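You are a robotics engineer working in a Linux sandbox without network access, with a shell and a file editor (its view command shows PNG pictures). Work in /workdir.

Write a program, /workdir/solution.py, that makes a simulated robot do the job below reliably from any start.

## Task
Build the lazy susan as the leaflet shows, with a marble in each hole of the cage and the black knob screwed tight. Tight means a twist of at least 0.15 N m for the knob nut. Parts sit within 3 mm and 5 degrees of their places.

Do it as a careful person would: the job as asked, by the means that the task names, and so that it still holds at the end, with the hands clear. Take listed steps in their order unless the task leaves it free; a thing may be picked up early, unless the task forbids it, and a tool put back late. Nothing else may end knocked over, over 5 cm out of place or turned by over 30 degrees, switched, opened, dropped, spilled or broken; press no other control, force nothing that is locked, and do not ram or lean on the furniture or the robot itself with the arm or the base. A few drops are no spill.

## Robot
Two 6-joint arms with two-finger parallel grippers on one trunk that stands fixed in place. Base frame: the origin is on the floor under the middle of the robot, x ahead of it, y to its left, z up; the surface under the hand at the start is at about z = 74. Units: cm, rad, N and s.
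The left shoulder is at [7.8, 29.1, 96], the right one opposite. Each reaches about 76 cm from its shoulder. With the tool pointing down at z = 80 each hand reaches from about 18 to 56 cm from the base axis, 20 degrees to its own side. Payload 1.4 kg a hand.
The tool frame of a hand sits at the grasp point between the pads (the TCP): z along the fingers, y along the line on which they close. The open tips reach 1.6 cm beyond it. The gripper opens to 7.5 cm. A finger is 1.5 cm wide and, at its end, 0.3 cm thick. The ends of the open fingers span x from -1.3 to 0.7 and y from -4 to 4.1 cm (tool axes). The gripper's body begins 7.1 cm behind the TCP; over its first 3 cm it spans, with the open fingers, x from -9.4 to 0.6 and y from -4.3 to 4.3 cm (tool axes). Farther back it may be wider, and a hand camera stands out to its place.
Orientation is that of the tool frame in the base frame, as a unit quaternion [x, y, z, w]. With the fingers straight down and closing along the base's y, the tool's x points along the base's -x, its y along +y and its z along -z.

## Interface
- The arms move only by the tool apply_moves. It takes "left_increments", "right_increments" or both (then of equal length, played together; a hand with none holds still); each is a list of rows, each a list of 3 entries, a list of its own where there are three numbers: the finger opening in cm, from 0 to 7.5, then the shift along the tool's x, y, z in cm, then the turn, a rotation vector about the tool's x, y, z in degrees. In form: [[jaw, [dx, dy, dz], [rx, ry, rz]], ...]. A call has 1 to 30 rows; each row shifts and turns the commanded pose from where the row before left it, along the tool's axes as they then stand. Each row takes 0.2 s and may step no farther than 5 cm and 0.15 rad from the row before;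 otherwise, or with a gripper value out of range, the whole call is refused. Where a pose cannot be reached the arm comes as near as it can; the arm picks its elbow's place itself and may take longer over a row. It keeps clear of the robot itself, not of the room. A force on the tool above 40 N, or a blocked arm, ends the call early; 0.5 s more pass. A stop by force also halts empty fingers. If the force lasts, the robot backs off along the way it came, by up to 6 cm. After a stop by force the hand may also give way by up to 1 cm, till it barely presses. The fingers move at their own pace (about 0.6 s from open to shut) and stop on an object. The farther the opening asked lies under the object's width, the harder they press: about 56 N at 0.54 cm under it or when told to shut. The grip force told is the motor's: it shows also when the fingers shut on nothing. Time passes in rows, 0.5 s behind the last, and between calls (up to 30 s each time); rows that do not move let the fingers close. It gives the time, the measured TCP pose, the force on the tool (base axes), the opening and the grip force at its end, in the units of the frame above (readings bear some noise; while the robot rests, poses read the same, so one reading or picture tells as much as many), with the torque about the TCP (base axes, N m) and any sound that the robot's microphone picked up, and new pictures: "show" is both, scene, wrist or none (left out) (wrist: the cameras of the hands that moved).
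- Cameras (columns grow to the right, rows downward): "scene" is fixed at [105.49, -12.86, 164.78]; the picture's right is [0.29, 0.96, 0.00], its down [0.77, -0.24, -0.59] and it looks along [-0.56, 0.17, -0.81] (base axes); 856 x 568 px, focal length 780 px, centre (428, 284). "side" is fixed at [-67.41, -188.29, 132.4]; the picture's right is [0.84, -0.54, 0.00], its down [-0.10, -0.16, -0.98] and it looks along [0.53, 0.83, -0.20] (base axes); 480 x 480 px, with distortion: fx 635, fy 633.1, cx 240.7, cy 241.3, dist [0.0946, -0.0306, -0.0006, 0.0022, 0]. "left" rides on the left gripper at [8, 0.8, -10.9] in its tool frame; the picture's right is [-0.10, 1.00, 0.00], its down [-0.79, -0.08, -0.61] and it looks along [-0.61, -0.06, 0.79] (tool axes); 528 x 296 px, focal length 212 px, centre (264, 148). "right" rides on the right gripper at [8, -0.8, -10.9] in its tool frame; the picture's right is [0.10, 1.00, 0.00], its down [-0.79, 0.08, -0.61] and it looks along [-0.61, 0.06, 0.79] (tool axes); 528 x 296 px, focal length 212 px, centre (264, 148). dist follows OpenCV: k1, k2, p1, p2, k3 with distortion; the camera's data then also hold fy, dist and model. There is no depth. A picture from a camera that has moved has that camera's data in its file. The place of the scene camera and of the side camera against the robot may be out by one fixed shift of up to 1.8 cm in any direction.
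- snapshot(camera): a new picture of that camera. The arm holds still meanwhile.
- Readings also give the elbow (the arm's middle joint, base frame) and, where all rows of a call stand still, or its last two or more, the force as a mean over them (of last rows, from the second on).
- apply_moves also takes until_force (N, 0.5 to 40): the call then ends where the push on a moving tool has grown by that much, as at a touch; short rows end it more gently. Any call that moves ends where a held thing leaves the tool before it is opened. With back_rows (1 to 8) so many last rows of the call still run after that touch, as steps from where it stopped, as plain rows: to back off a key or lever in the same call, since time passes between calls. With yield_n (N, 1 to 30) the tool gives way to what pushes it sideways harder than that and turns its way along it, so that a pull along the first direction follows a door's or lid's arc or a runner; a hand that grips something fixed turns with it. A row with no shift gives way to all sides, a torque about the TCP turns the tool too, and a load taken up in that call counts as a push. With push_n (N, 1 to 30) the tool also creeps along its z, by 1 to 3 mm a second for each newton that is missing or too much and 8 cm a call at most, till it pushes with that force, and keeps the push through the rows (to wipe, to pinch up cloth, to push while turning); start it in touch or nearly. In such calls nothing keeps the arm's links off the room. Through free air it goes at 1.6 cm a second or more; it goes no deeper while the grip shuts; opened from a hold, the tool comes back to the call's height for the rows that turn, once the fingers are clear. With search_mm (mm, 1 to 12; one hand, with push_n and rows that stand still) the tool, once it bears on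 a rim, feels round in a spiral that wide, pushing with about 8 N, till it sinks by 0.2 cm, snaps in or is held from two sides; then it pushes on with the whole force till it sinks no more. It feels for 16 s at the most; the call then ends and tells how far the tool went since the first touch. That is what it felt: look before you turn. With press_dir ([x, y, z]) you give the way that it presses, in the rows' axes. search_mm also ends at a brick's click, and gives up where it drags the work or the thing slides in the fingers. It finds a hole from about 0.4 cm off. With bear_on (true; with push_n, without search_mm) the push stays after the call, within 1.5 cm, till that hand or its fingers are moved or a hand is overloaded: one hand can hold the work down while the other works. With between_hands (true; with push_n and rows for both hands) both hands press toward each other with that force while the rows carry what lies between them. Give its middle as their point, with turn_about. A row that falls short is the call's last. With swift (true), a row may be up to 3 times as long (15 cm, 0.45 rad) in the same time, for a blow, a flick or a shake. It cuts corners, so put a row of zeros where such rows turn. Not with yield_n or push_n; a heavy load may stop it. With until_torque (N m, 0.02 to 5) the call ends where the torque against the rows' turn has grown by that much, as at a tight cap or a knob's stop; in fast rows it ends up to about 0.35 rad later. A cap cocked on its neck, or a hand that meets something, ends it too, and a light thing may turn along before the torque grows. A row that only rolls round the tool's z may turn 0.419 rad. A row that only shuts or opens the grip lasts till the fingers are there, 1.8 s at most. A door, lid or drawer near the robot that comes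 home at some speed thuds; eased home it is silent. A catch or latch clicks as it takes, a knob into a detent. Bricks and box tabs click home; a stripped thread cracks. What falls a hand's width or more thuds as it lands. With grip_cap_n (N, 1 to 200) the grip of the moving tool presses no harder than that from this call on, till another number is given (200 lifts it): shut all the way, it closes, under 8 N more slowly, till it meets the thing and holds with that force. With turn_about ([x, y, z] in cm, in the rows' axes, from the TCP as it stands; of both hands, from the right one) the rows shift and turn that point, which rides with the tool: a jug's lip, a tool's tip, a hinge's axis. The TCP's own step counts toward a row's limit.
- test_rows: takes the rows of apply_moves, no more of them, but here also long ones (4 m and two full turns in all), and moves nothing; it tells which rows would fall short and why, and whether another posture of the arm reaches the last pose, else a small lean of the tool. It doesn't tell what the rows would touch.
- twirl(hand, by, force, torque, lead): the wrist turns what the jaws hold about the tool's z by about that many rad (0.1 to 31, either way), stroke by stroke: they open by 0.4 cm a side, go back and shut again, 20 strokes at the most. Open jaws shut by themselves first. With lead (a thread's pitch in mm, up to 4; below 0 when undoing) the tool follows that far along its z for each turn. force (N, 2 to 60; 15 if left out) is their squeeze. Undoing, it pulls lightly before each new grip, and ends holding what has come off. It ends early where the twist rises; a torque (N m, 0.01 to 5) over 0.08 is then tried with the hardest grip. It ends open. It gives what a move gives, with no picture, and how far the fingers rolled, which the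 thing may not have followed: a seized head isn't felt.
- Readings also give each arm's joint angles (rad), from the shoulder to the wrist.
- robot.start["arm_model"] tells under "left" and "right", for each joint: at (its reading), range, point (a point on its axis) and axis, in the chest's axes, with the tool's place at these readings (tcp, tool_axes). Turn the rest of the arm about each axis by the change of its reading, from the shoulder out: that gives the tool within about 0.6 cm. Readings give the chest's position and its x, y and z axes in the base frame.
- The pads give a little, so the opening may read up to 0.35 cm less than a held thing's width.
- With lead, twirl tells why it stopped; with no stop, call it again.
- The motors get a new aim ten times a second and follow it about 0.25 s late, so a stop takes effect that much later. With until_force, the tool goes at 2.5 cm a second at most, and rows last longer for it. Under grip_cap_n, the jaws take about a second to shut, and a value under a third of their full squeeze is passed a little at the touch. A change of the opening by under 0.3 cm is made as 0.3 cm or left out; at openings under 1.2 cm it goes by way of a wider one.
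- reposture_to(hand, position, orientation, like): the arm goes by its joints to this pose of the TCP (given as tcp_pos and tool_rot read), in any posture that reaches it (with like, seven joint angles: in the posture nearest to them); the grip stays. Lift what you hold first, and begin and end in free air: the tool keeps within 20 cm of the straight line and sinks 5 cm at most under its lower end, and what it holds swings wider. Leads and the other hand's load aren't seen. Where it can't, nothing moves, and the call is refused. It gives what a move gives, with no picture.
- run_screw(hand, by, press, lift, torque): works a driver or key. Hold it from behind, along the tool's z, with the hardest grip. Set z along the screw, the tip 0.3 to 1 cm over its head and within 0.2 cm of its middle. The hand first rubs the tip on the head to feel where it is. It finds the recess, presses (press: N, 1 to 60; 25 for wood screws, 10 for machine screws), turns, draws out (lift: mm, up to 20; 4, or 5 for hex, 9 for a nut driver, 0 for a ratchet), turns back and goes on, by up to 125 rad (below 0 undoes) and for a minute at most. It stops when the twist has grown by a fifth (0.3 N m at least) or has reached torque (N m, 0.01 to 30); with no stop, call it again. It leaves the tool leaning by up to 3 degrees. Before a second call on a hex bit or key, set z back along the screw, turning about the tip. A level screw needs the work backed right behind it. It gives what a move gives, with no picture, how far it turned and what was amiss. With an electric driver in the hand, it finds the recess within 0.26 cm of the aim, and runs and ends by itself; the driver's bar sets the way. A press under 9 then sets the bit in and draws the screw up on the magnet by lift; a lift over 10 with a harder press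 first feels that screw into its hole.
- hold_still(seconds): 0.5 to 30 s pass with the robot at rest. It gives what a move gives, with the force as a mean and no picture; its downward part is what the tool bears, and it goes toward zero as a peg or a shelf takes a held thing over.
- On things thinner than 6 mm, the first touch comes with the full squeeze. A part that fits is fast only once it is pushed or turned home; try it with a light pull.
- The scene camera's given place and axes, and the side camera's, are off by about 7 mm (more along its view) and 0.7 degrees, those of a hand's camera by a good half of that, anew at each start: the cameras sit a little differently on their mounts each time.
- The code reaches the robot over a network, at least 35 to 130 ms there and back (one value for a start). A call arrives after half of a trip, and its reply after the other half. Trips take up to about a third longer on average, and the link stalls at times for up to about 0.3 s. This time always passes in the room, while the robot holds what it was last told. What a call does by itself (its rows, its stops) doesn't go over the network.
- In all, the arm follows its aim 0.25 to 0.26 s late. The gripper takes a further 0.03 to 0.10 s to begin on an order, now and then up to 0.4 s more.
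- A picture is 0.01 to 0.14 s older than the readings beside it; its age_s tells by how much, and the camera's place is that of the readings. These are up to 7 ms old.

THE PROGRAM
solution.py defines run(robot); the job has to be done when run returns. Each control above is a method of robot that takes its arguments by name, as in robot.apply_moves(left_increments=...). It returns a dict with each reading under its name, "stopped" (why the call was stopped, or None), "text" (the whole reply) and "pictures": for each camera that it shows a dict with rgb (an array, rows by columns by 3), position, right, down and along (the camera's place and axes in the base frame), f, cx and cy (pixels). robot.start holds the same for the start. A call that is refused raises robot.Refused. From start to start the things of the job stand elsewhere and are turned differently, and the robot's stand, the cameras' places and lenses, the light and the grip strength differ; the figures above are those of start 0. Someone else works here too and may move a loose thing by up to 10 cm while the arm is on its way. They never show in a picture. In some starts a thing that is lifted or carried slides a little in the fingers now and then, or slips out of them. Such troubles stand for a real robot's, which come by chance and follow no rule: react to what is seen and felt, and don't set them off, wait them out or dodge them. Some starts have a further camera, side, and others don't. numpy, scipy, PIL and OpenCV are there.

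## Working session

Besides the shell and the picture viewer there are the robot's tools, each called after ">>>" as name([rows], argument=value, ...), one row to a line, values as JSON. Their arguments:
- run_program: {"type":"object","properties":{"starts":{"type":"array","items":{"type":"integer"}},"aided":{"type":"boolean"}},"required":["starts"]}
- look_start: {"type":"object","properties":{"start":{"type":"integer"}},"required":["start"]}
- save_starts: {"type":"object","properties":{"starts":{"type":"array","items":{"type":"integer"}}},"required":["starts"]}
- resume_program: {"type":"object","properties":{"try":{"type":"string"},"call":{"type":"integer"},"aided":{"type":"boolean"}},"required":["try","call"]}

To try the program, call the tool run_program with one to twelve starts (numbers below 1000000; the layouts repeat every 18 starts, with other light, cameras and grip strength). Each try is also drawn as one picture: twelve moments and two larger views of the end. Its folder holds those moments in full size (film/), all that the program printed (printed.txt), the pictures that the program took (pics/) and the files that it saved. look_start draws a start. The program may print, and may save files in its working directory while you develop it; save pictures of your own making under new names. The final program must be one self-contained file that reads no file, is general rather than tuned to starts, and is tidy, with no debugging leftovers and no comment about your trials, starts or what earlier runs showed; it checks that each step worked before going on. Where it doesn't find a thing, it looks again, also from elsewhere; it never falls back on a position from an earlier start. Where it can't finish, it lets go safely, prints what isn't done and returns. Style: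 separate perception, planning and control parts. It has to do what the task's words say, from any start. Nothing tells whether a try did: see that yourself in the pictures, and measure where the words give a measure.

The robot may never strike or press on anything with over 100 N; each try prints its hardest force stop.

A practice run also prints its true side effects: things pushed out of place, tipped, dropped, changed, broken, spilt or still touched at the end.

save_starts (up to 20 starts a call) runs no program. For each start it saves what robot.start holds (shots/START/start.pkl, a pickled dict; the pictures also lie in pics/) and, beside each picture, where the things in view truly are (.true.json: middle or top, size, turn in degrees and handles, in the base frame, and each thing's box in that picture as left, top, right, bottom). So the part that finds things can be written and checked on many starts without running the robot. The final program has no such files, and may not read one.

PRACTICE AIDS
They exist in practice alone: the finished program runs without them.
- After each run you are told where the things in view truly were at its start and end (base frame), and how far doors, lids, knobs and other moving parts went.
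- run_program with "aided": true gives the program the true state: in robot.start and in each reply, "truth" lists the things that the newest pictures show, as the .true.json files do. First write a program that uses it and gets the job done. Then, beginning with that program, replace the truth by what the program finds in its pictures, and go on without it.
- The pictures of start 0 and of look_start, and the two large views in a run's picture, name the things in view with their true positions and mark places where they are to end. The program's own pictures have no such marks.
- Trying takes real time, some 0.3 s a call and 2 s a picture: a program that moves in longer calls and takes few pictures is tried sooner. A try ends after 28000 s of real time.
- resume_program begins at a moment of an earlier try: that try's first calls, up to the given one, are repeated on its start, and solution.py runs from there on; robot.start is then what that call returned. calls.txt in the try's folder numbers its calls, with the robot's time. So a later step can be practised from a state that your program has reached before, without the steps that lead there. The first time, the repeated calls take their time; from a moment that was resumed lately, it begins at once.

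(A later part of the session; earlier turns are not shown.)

>>> run_program(starts=[2028,3017,3018,3019,3020,3021,3022,3023,3024,3025,3026,3028])

```text
start 2028: the program ran to its end; ended at 1190 s after 712 calls; force stops 0; side effects: none; picture: runs/028_start2028/film.png
truly, at the start (base frame, cm): turntable base middle [53.7, 1.6, 78.8], turned -119.0 degrees; bush middle [65.5, -37.0, 77.3], turned -90.0 degrees; marble cage middle [62.0, -25.0, 75.6], turned -90.0 degrees; marble middle [45.9, -26.5, 76.2], turned -56.0 degrees; marble middle [39.9, -20.4, 75.1], turned -11.0 degrees; marble middle [47.5, -38.7, 75.7], turned 140.0 degrees; marble middle [50.5, -24.8, 75.9], turned 60.0 degrees; marble middle [53.5, -35.9, 75.7], turned -80.0 degrees; marble middle [36.3, -28.3, 75.1], turned 24.0 degrees; turntable top middle [55.4, 31.9, 76.2], turned -94.0 degrees; thick washer middle [58.0, -37.0, 75.0], turned -90.0 degrees; knob nut middle [39.5, -36.5, 76.0], turned -103.0 degrees; yellow t-shirt middle [51.7, -58.7, 76.3], its own corners (two of the hem, then the upper outer ends) [[53.7, -67.5, 74.2], [59.6, -60.5, 75.5], [60.5, -53.1, 75.1], [41.6, -62.1, 74.1]], the middle of its top edge [55.0, -47.9, 75.4], 24% lying open; turntable tray middle [55.4, 31.9, 74.7], turned -94.0 degrees; marble tray middle [56.5, -28.5, 75.0], turned -90.0 degrees
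truly, at the end (base frame, cm): turntable base middle [29.8, 2.0, 78.8], turned -121.0 degrees; bush middle [29.8, 2.0, 78.7], turned -27.0 degrees; marble cage middle [29.8, 2.0, 77.0], turned -42.0 degrees; marble middle [31.1, 8.1, 77.1], turned -36.0 degrees; marble middle [28.5, -4.1, 77.1], turned 105.0 degrees; marble middle [25.2, 6.3, 77.1], turned 124.0 degrees; marble middle [35.7, 4.0, 77.1], turned 110.0 degrees; marble middle [34.3, -2.2, 77.1], turned -31.0 degrees; marble middle [24.0, 0.2, 77.1], turned 28.0 degrees; turntable top middle [29.8, 2.0, 79.8], turned -147.0 degrees; thick washer middle [29.8, 2.0, 81.9], turned -27.0 degrees; knob nut middle [29.8, 2.0, 84.4], turned -35.0 degrees; marble tray middle [56.5, -28.5, 75.0], turned -90.0 degrees; turntable tray middle [55.4, 31.9, 74.7], turned -94.0 degrees; yellow t-shirt middle [51.7, -58.7, 76.3], its own corners (two of the hem, then the upper outer ends) [[53.7, -67.5, 74.2], [59.6, -60.5, 75.5], [60.5, -53.1, 75.1], [41.6, -62.1, 74.1]], the middle of its top edge [55.0, -47.9, 75.4], 24% lying open
The lazy susan is built.

start 3017: the program ran to its end; ended at 1197 s after 716 calls; force stops 0; side effects: none; picture: runs/028_start3017/film.png
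truly, at the start (base frame, cm): turntable base middle [58.7, -8.1, 78.8], turned 95.0 degrees; bush middle [65.5, -42.0, 77.3], turned -90.0 degrees; marble cage middle [62.0, -30.0, 75.6], turned -90.0 degrees; marble middle [49.7, -32.4, 76.2], turned -30.0 degrees; marble middle [45.2, -25.9, 76.2], turned 49.0 degrees; marble middle [51.5, -52.0, 75.1], turned -167.0 degrees; marble middle [39.1, -29.1, 75.1], turned -67.0 degrees; marble middle [39.4, -22.9, 75.1], turned 82.0 degrees; marble middle [31.5, -45.2, 75.1], turned -135.0 degrees; turntable top middle [54.0, 25.2, 76.2], turned -89.0 degrees; thick washer middle [58.0, -42.0, 75.0], turned -90.0 degrees; knob nut middle [39.6, -39.2, 76.0], turned -1.0 degrees; turntable tray middle [54.0, 25.2, 74.7], turned -89.0 degrees; yellow t-shirt middle [51.7, -63.7, 76.3], its own corners (two of the hem, then the upper outer ends) [[53.7, -72.5, 74.2], [59.6, -65.5, 75.5], [60.5, -58.1, 75.1], [41.6, -67.1, 74.1]], the middle of its top edge [55.0, -52.9, 75.4], 24% lying open
truly, at the end (base frame, cm): turntable base middle [30.9, 0.2, 78.8], turned 95.0 degrees; bush middle [30.9, 0.3, 78.7], turned -26.0 degrees; marble cage middle [30.9, 0.3, 77.1], turned -39.0 degrees; marble middle [26.2, 4.2, 77.1], turned 94.0 degrees; marble middle [35.7, -3.6, 77.1], turned 84.0 degrees; marble middle [25.1, -1.9, 77.1], turned -120.0 degrees; marble middle [36.8, 2.5, 77.1], turned -22.0 degrees; marble middle [32.0, 6.3, 77.1], turned 125.0 degrees; marble middle [29.9, -5.9, 77.1], turned -28.0 degrees; turntable top middle [30.9, 0.3, 79.8], turned -136.0 degrees; thick washer middle [31.0, 0.2, 81.9], turned -26.0 degrees; knob nut middle [30.9, 0.2, 84.4], turned 82.0 degrees; turntable tray middle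 [54.0, 25.2, 74.7], turned -89.0 degrees; marble tray middle [56.5, -33.5, 75.0], turned -90.0 degrees; yellow t-shirt middle [51.7, -63.6, 76.3], its own corners (two of the hem, then the upper outer ends) [[53.7, -72.5, 74.2], [59.6, -65.5, 75.5], [60.5, -58.2, 75.1], [41.6, -67.1, 74.1]], the middle of its top edge [55.4, -53.0, 75.4], 24% lying open
Trying again: the knob is no longer where it was.
The lazy susan is built.

start 3018: the program ran to its end; ended at 1256 s after 724 calls; force stops 0; side effects: none; picture: runs/028_start3018/film.png
truly, at the start (base frame, cm): turntable base middle [53.7, 1.6, 78.8], turned -119.0 degrees; bush middle [65.5, -37.0, 77.3], turned -90.0 degrees; marble cage middle [62.0, -25.0, 75.6], turned -90.0 degrees; marble middle [45.9, -26.5, 76.2], turned -56.0 degrees; marble middle [39.9, -20.4, 75.1], turned -11.0 degrees; marble middle [47.5, -38.7, 75.7], turned 140.0 degrees; marble middle [50.5, -24.8, 75.9], turned 60.0 degrees; marble middle [53.5, -35.9, 75.7], turned -80.0 degrees; marble middle [36.3, -28.3, 75.1], turned 24.0 degrees; turntable top middle [55.4, 31.9, 76.2], turned -94.0 degrees; thick washer middle [58.0, -37.0, 75.0], turned -90.0 degrees; knob nut middle [39.5, -36.5, 76.0], turned -103.0 degrees; yellow t-shirt middle [51.7, -58.7, 76.3], its own corners (two of the hem, then the upper outer ends) [[53.7, -67.5, 74.2], [59.6, -60.5, 75.5], [60.5, -53.1, 75.1], [41.6, -62.1, 74.1]], the middle of its top edge [55.0, -47.9, 75.4], 24% lying open; turntable tray middle [55.4, 31.9, 74.7], turned -94.0 degrees
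truly, at the end (base frame, cm): turntable base middle [30.2, 2.4, 78.8], turned -128.0 degrees; bush middle [30.2, 2.5, 78.7], turned -32.0 degrees; marble cage middle [30.3, 2.5, 77.0], turned -49.0 degrees; marble middle [36.5, 3.6, 77.1], turned -49.0 degrees; marble middle [32.4, 8.3, 77.1], turned 23.0 degrees; marble middle [24.1, 1.4, 77.1], turned 77.0 degrees; marble middle [26.2, 7.1, 77.1], turned 112.0 degrees; marble middle [34.4, -2.2, 77.1], turned -34.0 degrees; marble middle [28.3, -3.3, 77.1], turned 79.0 degrees; turntable top middle [30.3, 2.4, 79.8], turned -153.0 degrees; thick washer middle [30.3, 2.4, 81.9], turned -33.0 degrees; knob nut middle [30.2, 2.4, 84.4], turned -43.0 degrees; marble tray middle [56.5, -28.5, 75.0], turned -90.0 degrees; turntable tray middle [55.4, 31.9, 74.7], turned -94.0 degrees; yellow t-shirt middle [51.7, -58.7, 76.3], its own corners (two of the hem, then the upper outer ends) [[53.7, -67.5, 74.2], [59.6, -60.5, 75.5], [60.5, -53.1, 75.1], [41.6, -62.1, 74.1]], the middle of its top edge [55.0, -47.9, 75.4], 24% lying open
The lazy susan is built.

start 3019: the program ran to its end; ended at 1511 s after 959 calls; force stops 0; side effects: none; picture: runs/028_start3019/film.png
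truly, at the start (base frame, cm): turntable base middle [50.5, 0.2, 78.8], turned -21.0 degrees; bush middle [65.5, -37.0, 77.3], turned -90.0 degrees; marble cage middle [62.0, -25.0, 75.6], turned -90.0 degrees; marble middle [50.5, -20.0, 75.9], turned -180.0 degrees; marble middle [39.8, -16.2, 75.1], turned 140.0 degrees; marble middle [44.3, -28.2, 76.2], turned -108.0 degrees; marble middle [48.7, -10.2, 75.1], turned -6.0 degrees; marble middle [39.4, -26.5, 75.1], turned -95.0 degrees; marble middle [35.6, -30.9, 75.1], turned -141.0 degrees; turntable top middle [55.0, 27.0, 76.2], turned -88.0 degrees; thick washer middle [58.0, -37.0, 75.0], turned -90.0 degrees; knob nut middle [51.4, -37.0, 76.6], turned 21.0 degrees; turntable tray middle [55.0, 27.0, 74.7], turned -88.0 degrees; yellow t-shirt middle [51.7, -58.6, 76.3], its own corners (two of the hem, then the upper outer ends) [[53.7, -67.5, 74.2], [59.6, -60.5, 75.5], [60.5, -53.1, 75.1], [41.6, -62.1, 74.1]], the middle of its top edge [55.0, -47.9, 75.4], 24% lying open; marble tray middle [56.5, -28.5, 75.0], turned -90.0 degrees
truly, at the end (base frame, cm): turntable base middle [30.6, -3.9, 78.8], turned -22.0 degrees; bush middle [30.6, -3.9, 78.7], turned -31.0 degrees; marble cage middle [30.6, -3.9, 77.0], turned -47.0 degrees; marble middle [28.8, -9.7, 77.1], turned 171.0 degrees; marble middle [32.4, 2.0, 77.1], turned -146.0 degrees; marble middle [24.6, -5.3, 77.1], turned -70.0 degrees; marble middle [35.0, -8.4, 77.1], turned 14.0 degrees; marble middle [26.5, 0.7, 77.1], turned -44.0 degrees; marble middle [36.8, -2.4, 77.1], turned -96.0 degrees; turntable top middle [30.6, -4.0, 79.8], turned -139.0 degrees; thick washer middle [30.6, -4.0, 81.9], turned -36.0 degrees; knob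 nut middle [30.6, -3.9, 84.4], turned 37.0 degrees; turntable tray middle [55.0, 27.0, 74.7], turned -88.0 degrees; marble tray middle [56.5, -28.5, 75.0], turned -90.0 degrees; yellow t-shirt middle [51.7, -58.6, 76.3], its own corners (two of the hem, then the upper outer ends) [[53.7, -67.5, 74.2], [59.6, -60.5, 75.5], [60.5, -53.1, 75.1], [41.6, -62.1, 74.1]], the middle of its top edge [55.0, -47.9, 75.4], 24% lying open
truly, parts that move: brown carton back bottom flap turns from 90 (shut) to 0 (open) degrees: 0 at the start, 0 to 0 on the way, 0 at the end; brown carton right bottom flap turns from 90 (shut) to 0 (open) degrees: -0 at the start, -0 to -0 on the way, -0 at the end
Trying again: the top slipped out of the fingers.
The lazy susan is built.

start 3020: the program ran to its end; ended at 1330 s after 758 calls; force stops 0; side effects: none; picture: runs/028_start3020/film.png
truly, at the start (base frame, cm): turntable base middle [54.3, -11.7, 78.8], turned -1.0 degrees; bush middle [65.5, -47.0, 77.3], turned -90.0 degrees; marble cage middle [62.0, -35.0, 75.6], turned -90.0 degrees; marble middle [39.4, -28.2, 75.1], turned -153.0 degrees; marble middle [48.7, -28.9, 76.2], turned 113.0 degrees; marble middle [32.5, -38.9, 75.1], turned -158.0 degrees; marble middle [39.6, -33.0, 75.1], turned 42.0 degrees; marble middle [48.2, -34.0, 76.2], turned -144.0 degrees; marble middle [32.4, -43.8, 75.1], turned -68.0 degrees; turntable top middle [52.5, 13.8, 76.2], turned -87.0 degrees; thick washer middle [58.0, -47.0, 75.0], turned -90.0 degrees; knob nut middle [47.4, -44.9, 76.6], turned -88.0 degrees; turntable tray middle [52.5, 13.8, 74.7], turned -87.0 degrees; yellow t-shirt middle [51.7, -68.7, 76.3], its own corners (two of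 the hem, then the upper outer ends) [[53.7, -77.5, 74.2], [59.6, -70.5, 75.5], [60.5, -63.1, 75.1], [41.6, -72.1, 74.1]], the middle of its top edge [55.0, -57.9, 75.4], 24% lying open; marble tray middle [56.5, -38.5, 75.0], turned -90.0 degrees
truly, at the end (base frame, cm): turntable base middle [28.3, -4.2, 78.8], turned -1.0 degrees; bush middle [28.4, -4.2, 78.7], turned -29.0 degrees; marble cage middle [28.4, -4.1, 77.0], turned -39.0 degrees; marble middle [29.4, 2.1, 77.1], turned -98.0 degrees; marble middle [33.3, -8.0, 77.1], turned -137.0 degrees; marble middle [22.7, -6.3, 77.1], turned -89.0 degrees; marble middle [23.5, -0.2, 77.1], turned 103.0 degrees; marble middle [27.6, -10.1, 77.1], turned -123.0 degrees; marble middle [34.2, -1.9, 77.1], turned 0.0 degrees; turntable top middle [28.4, -4.1, 79.8], turned -125.0 degrees; thick washer middle [28.4, -4.2, 81.9], turned -28.0 degrees; knob nut middle [28.3, -4.2, 84.4], turned 45.0 degrees; marble tray middle [56.5, -38.5, 75.0], turned -90.0 degrees; turntable tray middle [52.5, 13.8, 74.7], turned -87.0 degrees
Trying again: a pose is out of the right arm's reach.
Trying again: a pose is out of the right arm's reach.
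The lazy susan is built.

start 3021: the program ran to its end; ended at 428 s after 197 calls; force stops 0; side effects: none; picture: runs/028_start3021/film.png
truly, at the start (base frame, cm): turntable base middle [54.2, -16.6, 78.8], turned -3.0 degrees; bush middle [65.5, -52.0, 77.3], turned -90.0 degrees; marble cage middle [62.0, -40.0, 75.6], turned -90.0 degrees; marble middle [45.9, -23.2, 75.1], turned -13.0 degrees; marble middle [43.6, -40.6, 76.2], turned 92.0 degrees; marble middle [50.4, -48.6, 75.7], turned 150.0 degrees; marble middle [39.7, -31.7, 75.1], turned 27.0 degrees; marble middle [48.1, -34.3, 76.2], turned -59.0 degrees; marble middle [47.3, -53.8, 75.7], turned -130.0 degrees; turntable top middle [54.6, 12.5, 76.2], turned 148.0 degrees; thick washer middle [58.0, -52.0, 75.0], turned -90.0 degrees; knob nut middle [37.6, -44.0, 76.0], turned -135.0 degrees; turntable tray middle [56.6, 12.6, 74.7], turned -89.0 degrees; marble tray middle [56.5, -43.5, 75.0], turned -90.0 degrees
truly, at the end (base frame, cm): turntable base middle [29.0, -0.1, 78.8], turned -3.0 degrees; bush middle [68.8, -53.8, 76.1], turned -113.0 degrees; marble cage middle [62.0, -40.0, 75.6], turned -90.0 degrees; marble middle [45.8, -23.2, 75.1], turned -13.0 degrees; marble middle [43.6, -40.6, 76.2], turned 92.0 degrees; marble middle [50.4, -48.6, 75.7], turned 150.0 degrees; marble middle [39.7, -31.7, 75.1], turned 27.0 degrees; marble middle [48.1, -34.3, 76.2], turned -59.0 degrees; marble middle [47.3, -53.8, 75.7], turned -130.0 degrees; turntable top middle [54.6, 12.5, 76.2], turned 148.0 degrees; thick washer middle [58.0, -52.0, 75.0], turned -90.0 degrees; knob nut middle [37.6, -44.0, 76.0], turned -135.0 degrees; marble tray middle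 [56.5, -43.5, 75.0], turned -90.0 degrees; turntable tray middle [56.6, 12.6, 74.7], turned -89.0 degrees
Trying again: the bush slipped out of the fingers.
Stopped: no bush is to be found within reach. Not done: the bush on the bolt, the cage on the bush, a marble in each hole, the top on the marbles, the washer on the bolt, the knob screwed tight.

start 3022: the program ran to its end; ended at 1218 s after 727 calls; force stops 0; side effects: none; picture: runs/028_start3022/film.png
truly, at the start (base frame, cm): turntable base middle [58.1, 5.6, 78.8], turned -168.0 degrees; bush middle [65.5, -32.0, 77.3], turned -90.0 degrees; marble cage middle [62.0, -20.0, 75.6], turned -90.0 degrees; marble middle [47.3, -5.1, 75.1], turned 142.0 degrees; marble middle [43.7, -20.2, 76.2], turned 94.0 degrees; marble middle [51.0, -29.5, 75.7], turned 66.0 degrees; marble middle [39.7, -12.5, 75.1], turned 52.0 degrees; marble middle [46.3, -15.6, 76.2], turned -49.0 degrees; marble middle [31.1, -26.6, 75.1], turned 113.0 degrees; turntable top middle [54.6, 32.5, 76.2], turned -90.0 degrees; thick washer middle [58.0, -32.0, 75.0], turned -90.0 degrees; knob nut middle [49.1, -34.0, 76.6], turned 90.0 degrees; turntable tray middle [54.6, 32.5, 74.7], turned -90.0 degrees; yellow t-shirt middle [51.7, -53.7, 76.3], its own corners (two of the hem, then the upper outer ends) [[53.7, -62.5, 74.2], [59.6, -55.5, 75.5], [60.5, -48.1, 75.1], [41.6, -57.1, 74.1]], the middle of its top edge [55.0, -42.9, 75.4], 24% lying open; marble tray middle [56.5, -23.5, 75.0], turned -90.0 degrees
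truly, at the end (base frame, cm): turntable base middle [30.9, -0.1, 78.8], turned -172.0 degrees; bush middle [30.9, 0.0, 78.7], turned -40.0 degrees; marble cage middle [31.0, 0.0, 77.0], turned -53.0 degrees; marble middle [37.2, 0.7, 77.1], turned 126.0 degrees; marble middle [27.3, 5.1, 77.1], turned 166.0 degrees; marble middle [28.5, -5.6, 77.1], turned 65.0 degrees; marble middle [24.7, -0.7, 77.1], turned 67.0 degrees; marble middle [34.7, -4.9, 77.1], turned 15.0 degrees; turntable top middle [30.9, -0.1, 79.8], turned -147.0 degrees; thick washer middle [30.9, -0.1, 81.9], turned -57.0 degrees; knob nut middle [30.9, -0.1, 84.4], turned 163.0 degrees; turntable tray middle [54.6, 32.5, 74.7], turned -90.0 degrees; marble tray middle [56.5, -23.5, 75.0], turned -90.0 degrees; yellow t-shirt middle [51.7, -53.7, 76.3], its own corners (two of the hem, then the upper outer ends) [[53.7, -62.5, 74.2], [59.6, -55.5, 75.5], [60.5, -48.1, 75.1], [41.6, -57.1, 74.1]], the middle of its top edge [55.0, -42.9, 75.4], 24% lying open
The lazy susan is built.

start 3023: the program ran to its end; ended at 1227 s after 709 calls; force stops 0; side effects: none; picture: runs/028_start3023/film.png
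truly, at the start (base frame, cm): turntable base middle [49.8, -3.1, 78.8], turned 39.0 degrees; bush middle [65.5, -42.0, 77.3], turned -90.0 degrees; marble cage middle [62.0, -30.0, 75.6], turned -90.0 degrees; marble middle [50.5, -25.0, 75.9], turned 180.0 degrees; marble middle [50.5, -29.8, 75.9], turned 180.0 degrees; marble middle [50.3, -37.9, 75.7], turned -91.0 degrees; marble middle [45.7, -25.0, 75.9], turned 180.0 degrees; marble middle [45.7, -29.8, 75.9], turned 180.0 degrees; marble middle [45.9, -41.4, 75.7], turned -11.0 degrees; turntable top middle [54.6, 27.4, 76.2], turned -81.0 degrees; thick washer middle [58.0, -42.0, 75.0], turned -90.0 degrees; knob nut middle [39.8, -36.9, 76.0], turned 120.0 degrees; yellow t-shirt middle [51.7, -63.7, 76.3], its own corners (two of the hem, then the upper outer ends) [[53.7, -72.5, 74.2], [59.6, -65.5, 75.5], [60.5, -58.1, 75.1], [41.6, -67.1, 74.1]], the middle of its top edge [55.0, -52.9, 75.4], 24% lying open; marble tray middle [56.5, -33.5, 75.0], turned -90.0 degrees; turntable tray middle [54.6, 27.4, 74.7], turned -81.0 degrees
truly, at the end (base frame, cm): turntable base middle [33.0, -1.6, 78.8], turned 18.0 degrees; bush middle [33.1, -1.5, 78.7], turned -50.0 degrees; marble cage middle [33.1, -1.5, 77.0], turned -63.0 degrees; marble middle [36.6, 3.7, 77.1], turned 173.0 degrees; marble middle [30.3, 4.0, 77.1], turned -144.0 degrees; marble middle [27.0, -1.2, 77.1], turned -95.0 degrees; marble middle [39.3, -1.8, 77.1], turned 162.0 degrees; marble middle [36.0, -7.0, 77.1], turned -161.0 degrees; marble middle [29.7, -6.7, 77.1], turned 61.0 degrees; turntable top middle [33.1, -1.5, 79.8], turned -154.0 degrees; thick washer middle [33.0, -1.5, 81.9], turned -33.0 degrees; knob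 nut middle [33.0, -1.6, 84.4], turned -91.0 degrees; turntable tray middle [54.6, 27.4, 74.7], turned -81.0 degrees; marble tray middle [56.5, -33.5, 75.0], turned -90.0 degrees; yellow t-shirt middle [51.7, -63.7, 76.3], its own corners (two of the hem, then the upper outer ends) [[53.7, -72.5, 74.2], [59.6, -65.5, 75.5], [60.5, -58.1, 75.1], [41.6, -67.1, 74.1]], the middle of its top edge [55.0, -52.9, 75.4], 24% lying open
The lazy susan is built.

start 3024: the program ran to its end; ended at 1203 s after 710 calls; force stops 0; side effects: none; picture: runs/028_start3024/film.png
truly, at the start (base frame, cm): turntable base middle [58.5, 1.1, 78.8], turned 116.0 degrees; bush middle [65.5, -37.0, 77.3], turned -90.0 degrees; marble cage middle [62.0, -25.0, 75.6], turned -90.0 degrees; marble middle [39.0, -21.0, 75.1], turned -37.0 degrees; marble middle [50.5, -24.8, 75.9], turned 180.0 degrees; marble middle [46.9, -29.3, 76.2], turned 177.0 degrees; marble middle [46.3, -8.0, 75.1], turned -118.0 degrees; marble middle [45.7, -20.0, 75.9], turned 170.0 degrees; marble middle [37.2, -30.7, 75.1], turned 83.0 degrees; turntable top middle [54.4, 31.0, 76.2], turned -80.0 degrees; thick washer middle [58.0, -37.0, 75.0], turned -90.0 degrees; knob nut middle [44.1, -36.5, 76.6], turned 71.0 degrees; yellow t-shirt middle [51.7, -58.7, 76.3], its own corners (two of the hem, then the upper outer ends) [[53.7, -67.5, 74.2], [59.6, -60.5, 75.5], [60.5, -53.1, 75.1], [41.6, -62.1, 74.1]], the middle of its top edge [55.0, -47.9, 75.4], 24% lying open; turntable tray middle [54.4, 31.0, 74.7], turned -80.0 degrees; marble tray middle [56.5, -28.5, 75.0], turned -90.0 degrees
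truly, at the end (base frame, cm): turntable base middle [32.0, -1.4, 78.8], turned 116.0 degrees; bush middle [32.0, -1.3, 78.7], turned -31.0 degrees; marble cage middle [32.1, -1.3, 77.0], turned -45.0 degrees; marble middle [36.4, -5.6, 77.1], turned -13.0 degrees; marble middle [26.1, -3.0, 77.1], turned -130.0 degrees; marble middle [30.4, -7.2, 77.1], turned -140.0 degrees; marble middle [38.1, 0.3, 77.1], turned -134.0 degrees; marble middle [27.8, 3.2, 77.1], turned -171.0 degrees; marble middle [33.8, 4.8, 77.1], turned 138.0 degrees; turntable top middle [32.0, -1.3, 79.8], turned -133.0 degrees; thick washer middle [32.0, -1.4, 81.9], turned -32.0 degrees; knob nut middle [32.0, -1.4, 84.4], turned 167.0 degrees; turntable tray middle [54.4, 31.0, 74.7], turned -80.0 degrees; marble tray middle [56.5, -28.5, 75.0], turned -90.0 degrees; yellow t-shirt middle [51.7, -58.7, 76.3], its own corners (two of the hem, then the upper outer ends) [[53.7, -67.5, 74.2], [59.6, -60.5, 75.5], [60.5, -53.1, 75.1], [41.6, -62.1, 74.1]], the middle of its top edge [55.0, -47.9, 75.4], 24% lying open
The lazy susan is built.

start 3025: the program ran to its end; ended at 1255 s after 708 calls; force stops 0; side effects: none; picture: runs/028_start3025/film.png
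truly, at the start (base frame, cm): turntable base middle [57.0, -15.5, 78.8], turned -13.0 degrees; bush middle [65.5, -52.0, 77.3], turned -90.0 degrees; marble cage middle [62.0, -40.0, 75.6], turned -90.0 degrees; marble middle [46.5, -34.7, 76.2], turned 140.0 degrees; marble middle [50.5, -39.8, 75.9], turned 180.0 degrees; marble middle [26.8, -47.5, 75.1], turned -53.0 degrees; marble middle [39.6, -31.2, 75.1], turned 158.0 degrees; marble middle [27.0, -34.2, 75.1], turned 49.0 degrees; marble middle [45.6, -46.5, 76.2], turned 98.0 degrees; turntable top middle [54.4, 12.7, 76.2], turned -94.0 degrees; thick washer middle [58.0, -52.0, 75.0], turned -90.0 degrees; knob nut middle [41.5, -57.1, 76.0], turned 119.0 degrees; turntable tray middle [54.4, 12.7, 74.7], turned -94.0 degrees; marble tray middle [56.5, -43.5, 75.0], turned -90.0 degrees
truly, at the end (base frame, cm): turntable base middle [30.6, -5.3, 78.8], turned -15.0 degrees; bush middle [30.7, -5.3, 78.7], turned -28.0 degrees; marble cage middle [30.7, -5.3, 77.0], turned -36.0 degrees; marble middle [30.2, -11.5, 77.1], turned 108.0 degrees; marble middle [35.7, -8.8, 77.1], turned -127.0 degrees; marble middle [36.3, -2.7, 77.1], turned 30.0 degrees; marble middle [25.1, -7.8, 77.1], turned -165.0 degrees; marble middle [31.3, 1.0, 77.1], turned 114.0 degrees; marble middle [25.6, -1.6, 77.1], turned 175.0 degrees; turntable top middle [30.6, -5.4, 79.8], turned -133.0 degrees; thick washer middle [30.7, -5.3, 81.9], turned -25.0 degrees; knob nut middle [30.6, -5.3, 84.4], turned -80.0 degrees; marble tray middle [56.5, -43.5, 75.0], turned -90.0 degrees; turntable tray middle [54.4, 12.7, 74.7], turned -94.0 degrees
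The lazy susan is built.

start 3026: the program ran to its end; ended at 1194 s after 689 calls; force stops 0; side effects: none; picture: runs/028_start3026/film.png
truly, at the start (base frame, cm): turntable base middle [54.6, -2.6, 78.8], turned 75.0 degrees; bush middle [65.5, -42.0, 77.3], turned -90.0 degrees; marble cage middle [62.0, -30.0, 75.6], turned -90.0 degrees; marble middle [50.5, -29.8, 75.9], turned 26.0 degrees; marble middle [34.3, -21.1, 75.1], turned 138.0 degrees; marble middle [44.0, -36.3, 76.2], turned -2.0 degrees; marble middle [45.7, -25.0, 75.9], turned 180.0 degrees; marble middle [45.7, -29.8, 75.9], turned 60.0 degrees; marble middle [43.9, -42.3, 75.7], turned -169.0 degrees; turntable top middle [54.3, 26.8, 76.2], turned -84.0 degrees; thick washer middle [58.0, -42.0, 75.0], turned -90.0 degrees; knob nut middle [25.7, -32.9, 76.0], turned -84.0 degrees; turntable tray middle [54.3, 26.8, 74.7], turned -84.0 degrees; yellow t-shirt middle [51.7, -63.7, 76.3], its own corners (two of the hem, then the upper outer ends) [[53.7, -72.5, 74.2], [59.6, -65.5, 75.5], [60.5, -58.1, 75.1], [41.6, -67.1, 74.1]], the middle of its top edge [55.0, -52.9, 75.4], 24% lying open; marble tray middle [56.5, -33.5, 75.0], turned -90.0 degrees
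truly, at the end (base frame, cm): turntable base middle [29.8, -0.5, 78.8], turned 80.0 degrees; bush middle [29.8, -0.5, 78.7], turned -28.0 degrees; marble cage middle [29.9, -0.4, 77.0], turned -40.0 degrees; marble middle [25.1, 3.5, 77.1], turned 96.0 degrees; marble middle [35.7, 1.8, 77.1], turned 170.0 degrees; marble middle [28.7, -6.6, 77.1], turned 86.0 degrees; marble middle [30.9, 5.8, 77.1], turned -164.0 degrees; marble middle [34.7, -4.4, 77.1], turned -122.0 degrees; marble middle [24.1, -2.6, 77.1], turned -140.0 degrees; turntable top middle [29.8, -0.4, 79.8], turned -131.0 degrees; thick washer middle [29.8, -0.5, 81.9], turned -27.0 degrees; knob nut middle [29.8, -0.5, 84.4], turned -7.0 degrees; turntable tray middle [54.3, 26.8, 74.7], turned -84.0 degrees; marble tray middle [56.5, -33.5, 75.0], turned -90.0 degrees; yellow t-shirt middle [51.7, -63.7, 76.3], its own corners (two of the hem, then the upper outer ends) [[53.7, -72.5, 74.2], [59.6, -65.5, 75.5], [60.5, -58.1, 75.1], [41.6, -67.1, 74.1]], the middle of its top edge [55.0, -52.9, 75.4], 24% lying open
The lazy susan is built.

start 3028: the program ran to its end; ended at 1206 s after 714 calls; force stops 0; side effects: none; picture: runs/028_start3028/film.png
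truly, at the start (base frame, cm): turntable base middle [57.5, -4.9, 78.8], turned -87.0 degrees; bush middle [65.5, -42.0, 77.3], turned -90.0 degrees; marble cage middle [62.0, -30.0, 75.6], turned -90.0 degrees; marble middle [50.5, -25.0, 75.9], turned 180.0 degrees; marble middle [50.5, -29.8, 75.9], turned 180.0 degrees; marble middle [31.3, -34.4, 75.1], turned -133.0 degrees; marble middle [39.7, -28.3, 75.1], turned 171.0 degrees; marble middle [45.7, -25.0, 75.9], turned 17.0 degrees; marble middle [48.2, -47.4, 75.1], turned 77.0 degrees; turntable top middle [54.9, 27.2, 76.2], turned -84.0 degrees; thick washer middle [58.0, -42.0, 75.0], turned -90.0 degrees; knob nut middle [43.9, -39.1, 76.6], turned -5.0 degrees; yellow t-shirt middle [51.7, -63.7, 76.3], its own corners (two of the hem, then the upper outer ends) [[53.7, -72.5, 74.2], [59.6, -65.5, 75.5], [60.5, -58.1, 75.1], [41.6, -67.1, 74.1]], the middle of its top edge [55.0, -52.9, 75.4], 24% lying open; turntable tray middle [54.9, 27.2, 74.7], turned -84.0 degrees
truly, at the end (base frame, cm): turntable base middle [29.6, 0.3, 78.8], turned -86.0 degrees; bush middle [29.6, 0.4, 78.7], turned -28.0 degrees; marble cage middle [29.7, 0.4, 77.0], turned -40.0 degrees; marble middle [34.5, -3.5, 77.1], turned 170.0 degrees; marble middle [24.9, 4.3, 77.1], turned -122.0 degrees; marble middle [28.7, -5.6, 77.1], turned -49.0 degrees; marble middle [35.6, 2.6, 77.1], turned -150.0 degrees; marble middle [30.8, 6.7, 77.1], turned 40.0 degrees; marble middle [23.9, -1.7, 77.1], turned -175.0 degrees; turntable top middle [29.7, 0.4, 79.8], turned -130.0 degrees; thick washer middle [29.6, 0.4, 81.9], turned -26.0 degrees; knob nut middle [29.6, 0.3, 84.4], turned 32.0 degrees; turntable tray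 middle [54.9, 27.1, 74.7], turned -84.0 degrees; marble tray middle [56.5, -33.5, 75.0], turned -90.0 degrees
The lazy susan is built.
```

```bash
cd /workdir && ls && ls runs | tail -30 && wc -l src/*
```

```text
b1.py
b2.py
b3.py
ba.pkl
ba.py
ba2.pkl
ba2.py
ba3.py
build.py
cal0.py
cal0_data.py
dev.py
e1.py
e2.py
e3.py
e4.py
e5.py
e6.py
e7.py
e8.py
e9.py
ed.py
fb.py
fitshape.py
j1.py
jt.py
kin.py
ld.py
lv.py
mock.py
mont.py
op.py
op2.py
op3.py
p1.py
p2.py
p3.py
p4.py
pics
pj.py
pm.pkl
pm.py
pv.py
pw.py
reach_knob.py
rf.py
runs
s.sh
sc.py
shots
show.sh
sol_023_dev.py
solution.py
src
src_025
st.py
st2.py
st3.py
st4.py
st5.py
start0
t1.py
t2.py
t3.py
t4.py
t5.py
t6.py
t7.py
t8.py
t9.py
t_lib.py
v
vis.py
w1.py
w2.py
w3.py
w4.py
w5.py
w6.py
wb.pkl
wb.py
x2.py
x_catch.py
xlib.py
026_start2022
026_start2023
026_start2027
026_start2028
026_start2029
026_start2030
027_start2028
027_start3006
027_start3007
027_start3008
027_start3009
027_start3010
027_start3011
027_start3012
027_start3013
027_start3014
027_start3015
027_start3016
028_start2028
028_start3017
028_start3018
028_start3019
028_start3020
028_start3021
028_start3022
028_start3023
028_start3024
028_start3025
028_start3026
028_start3028
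  109 src/a_geometry.py
  192 src/b_parts.py
  154 src/c_arm.py
  296 src/d_perception.py
  157 src/e_planning.py
  181 src/f_control.py
  622 src/g_job.py
 1711 total
```

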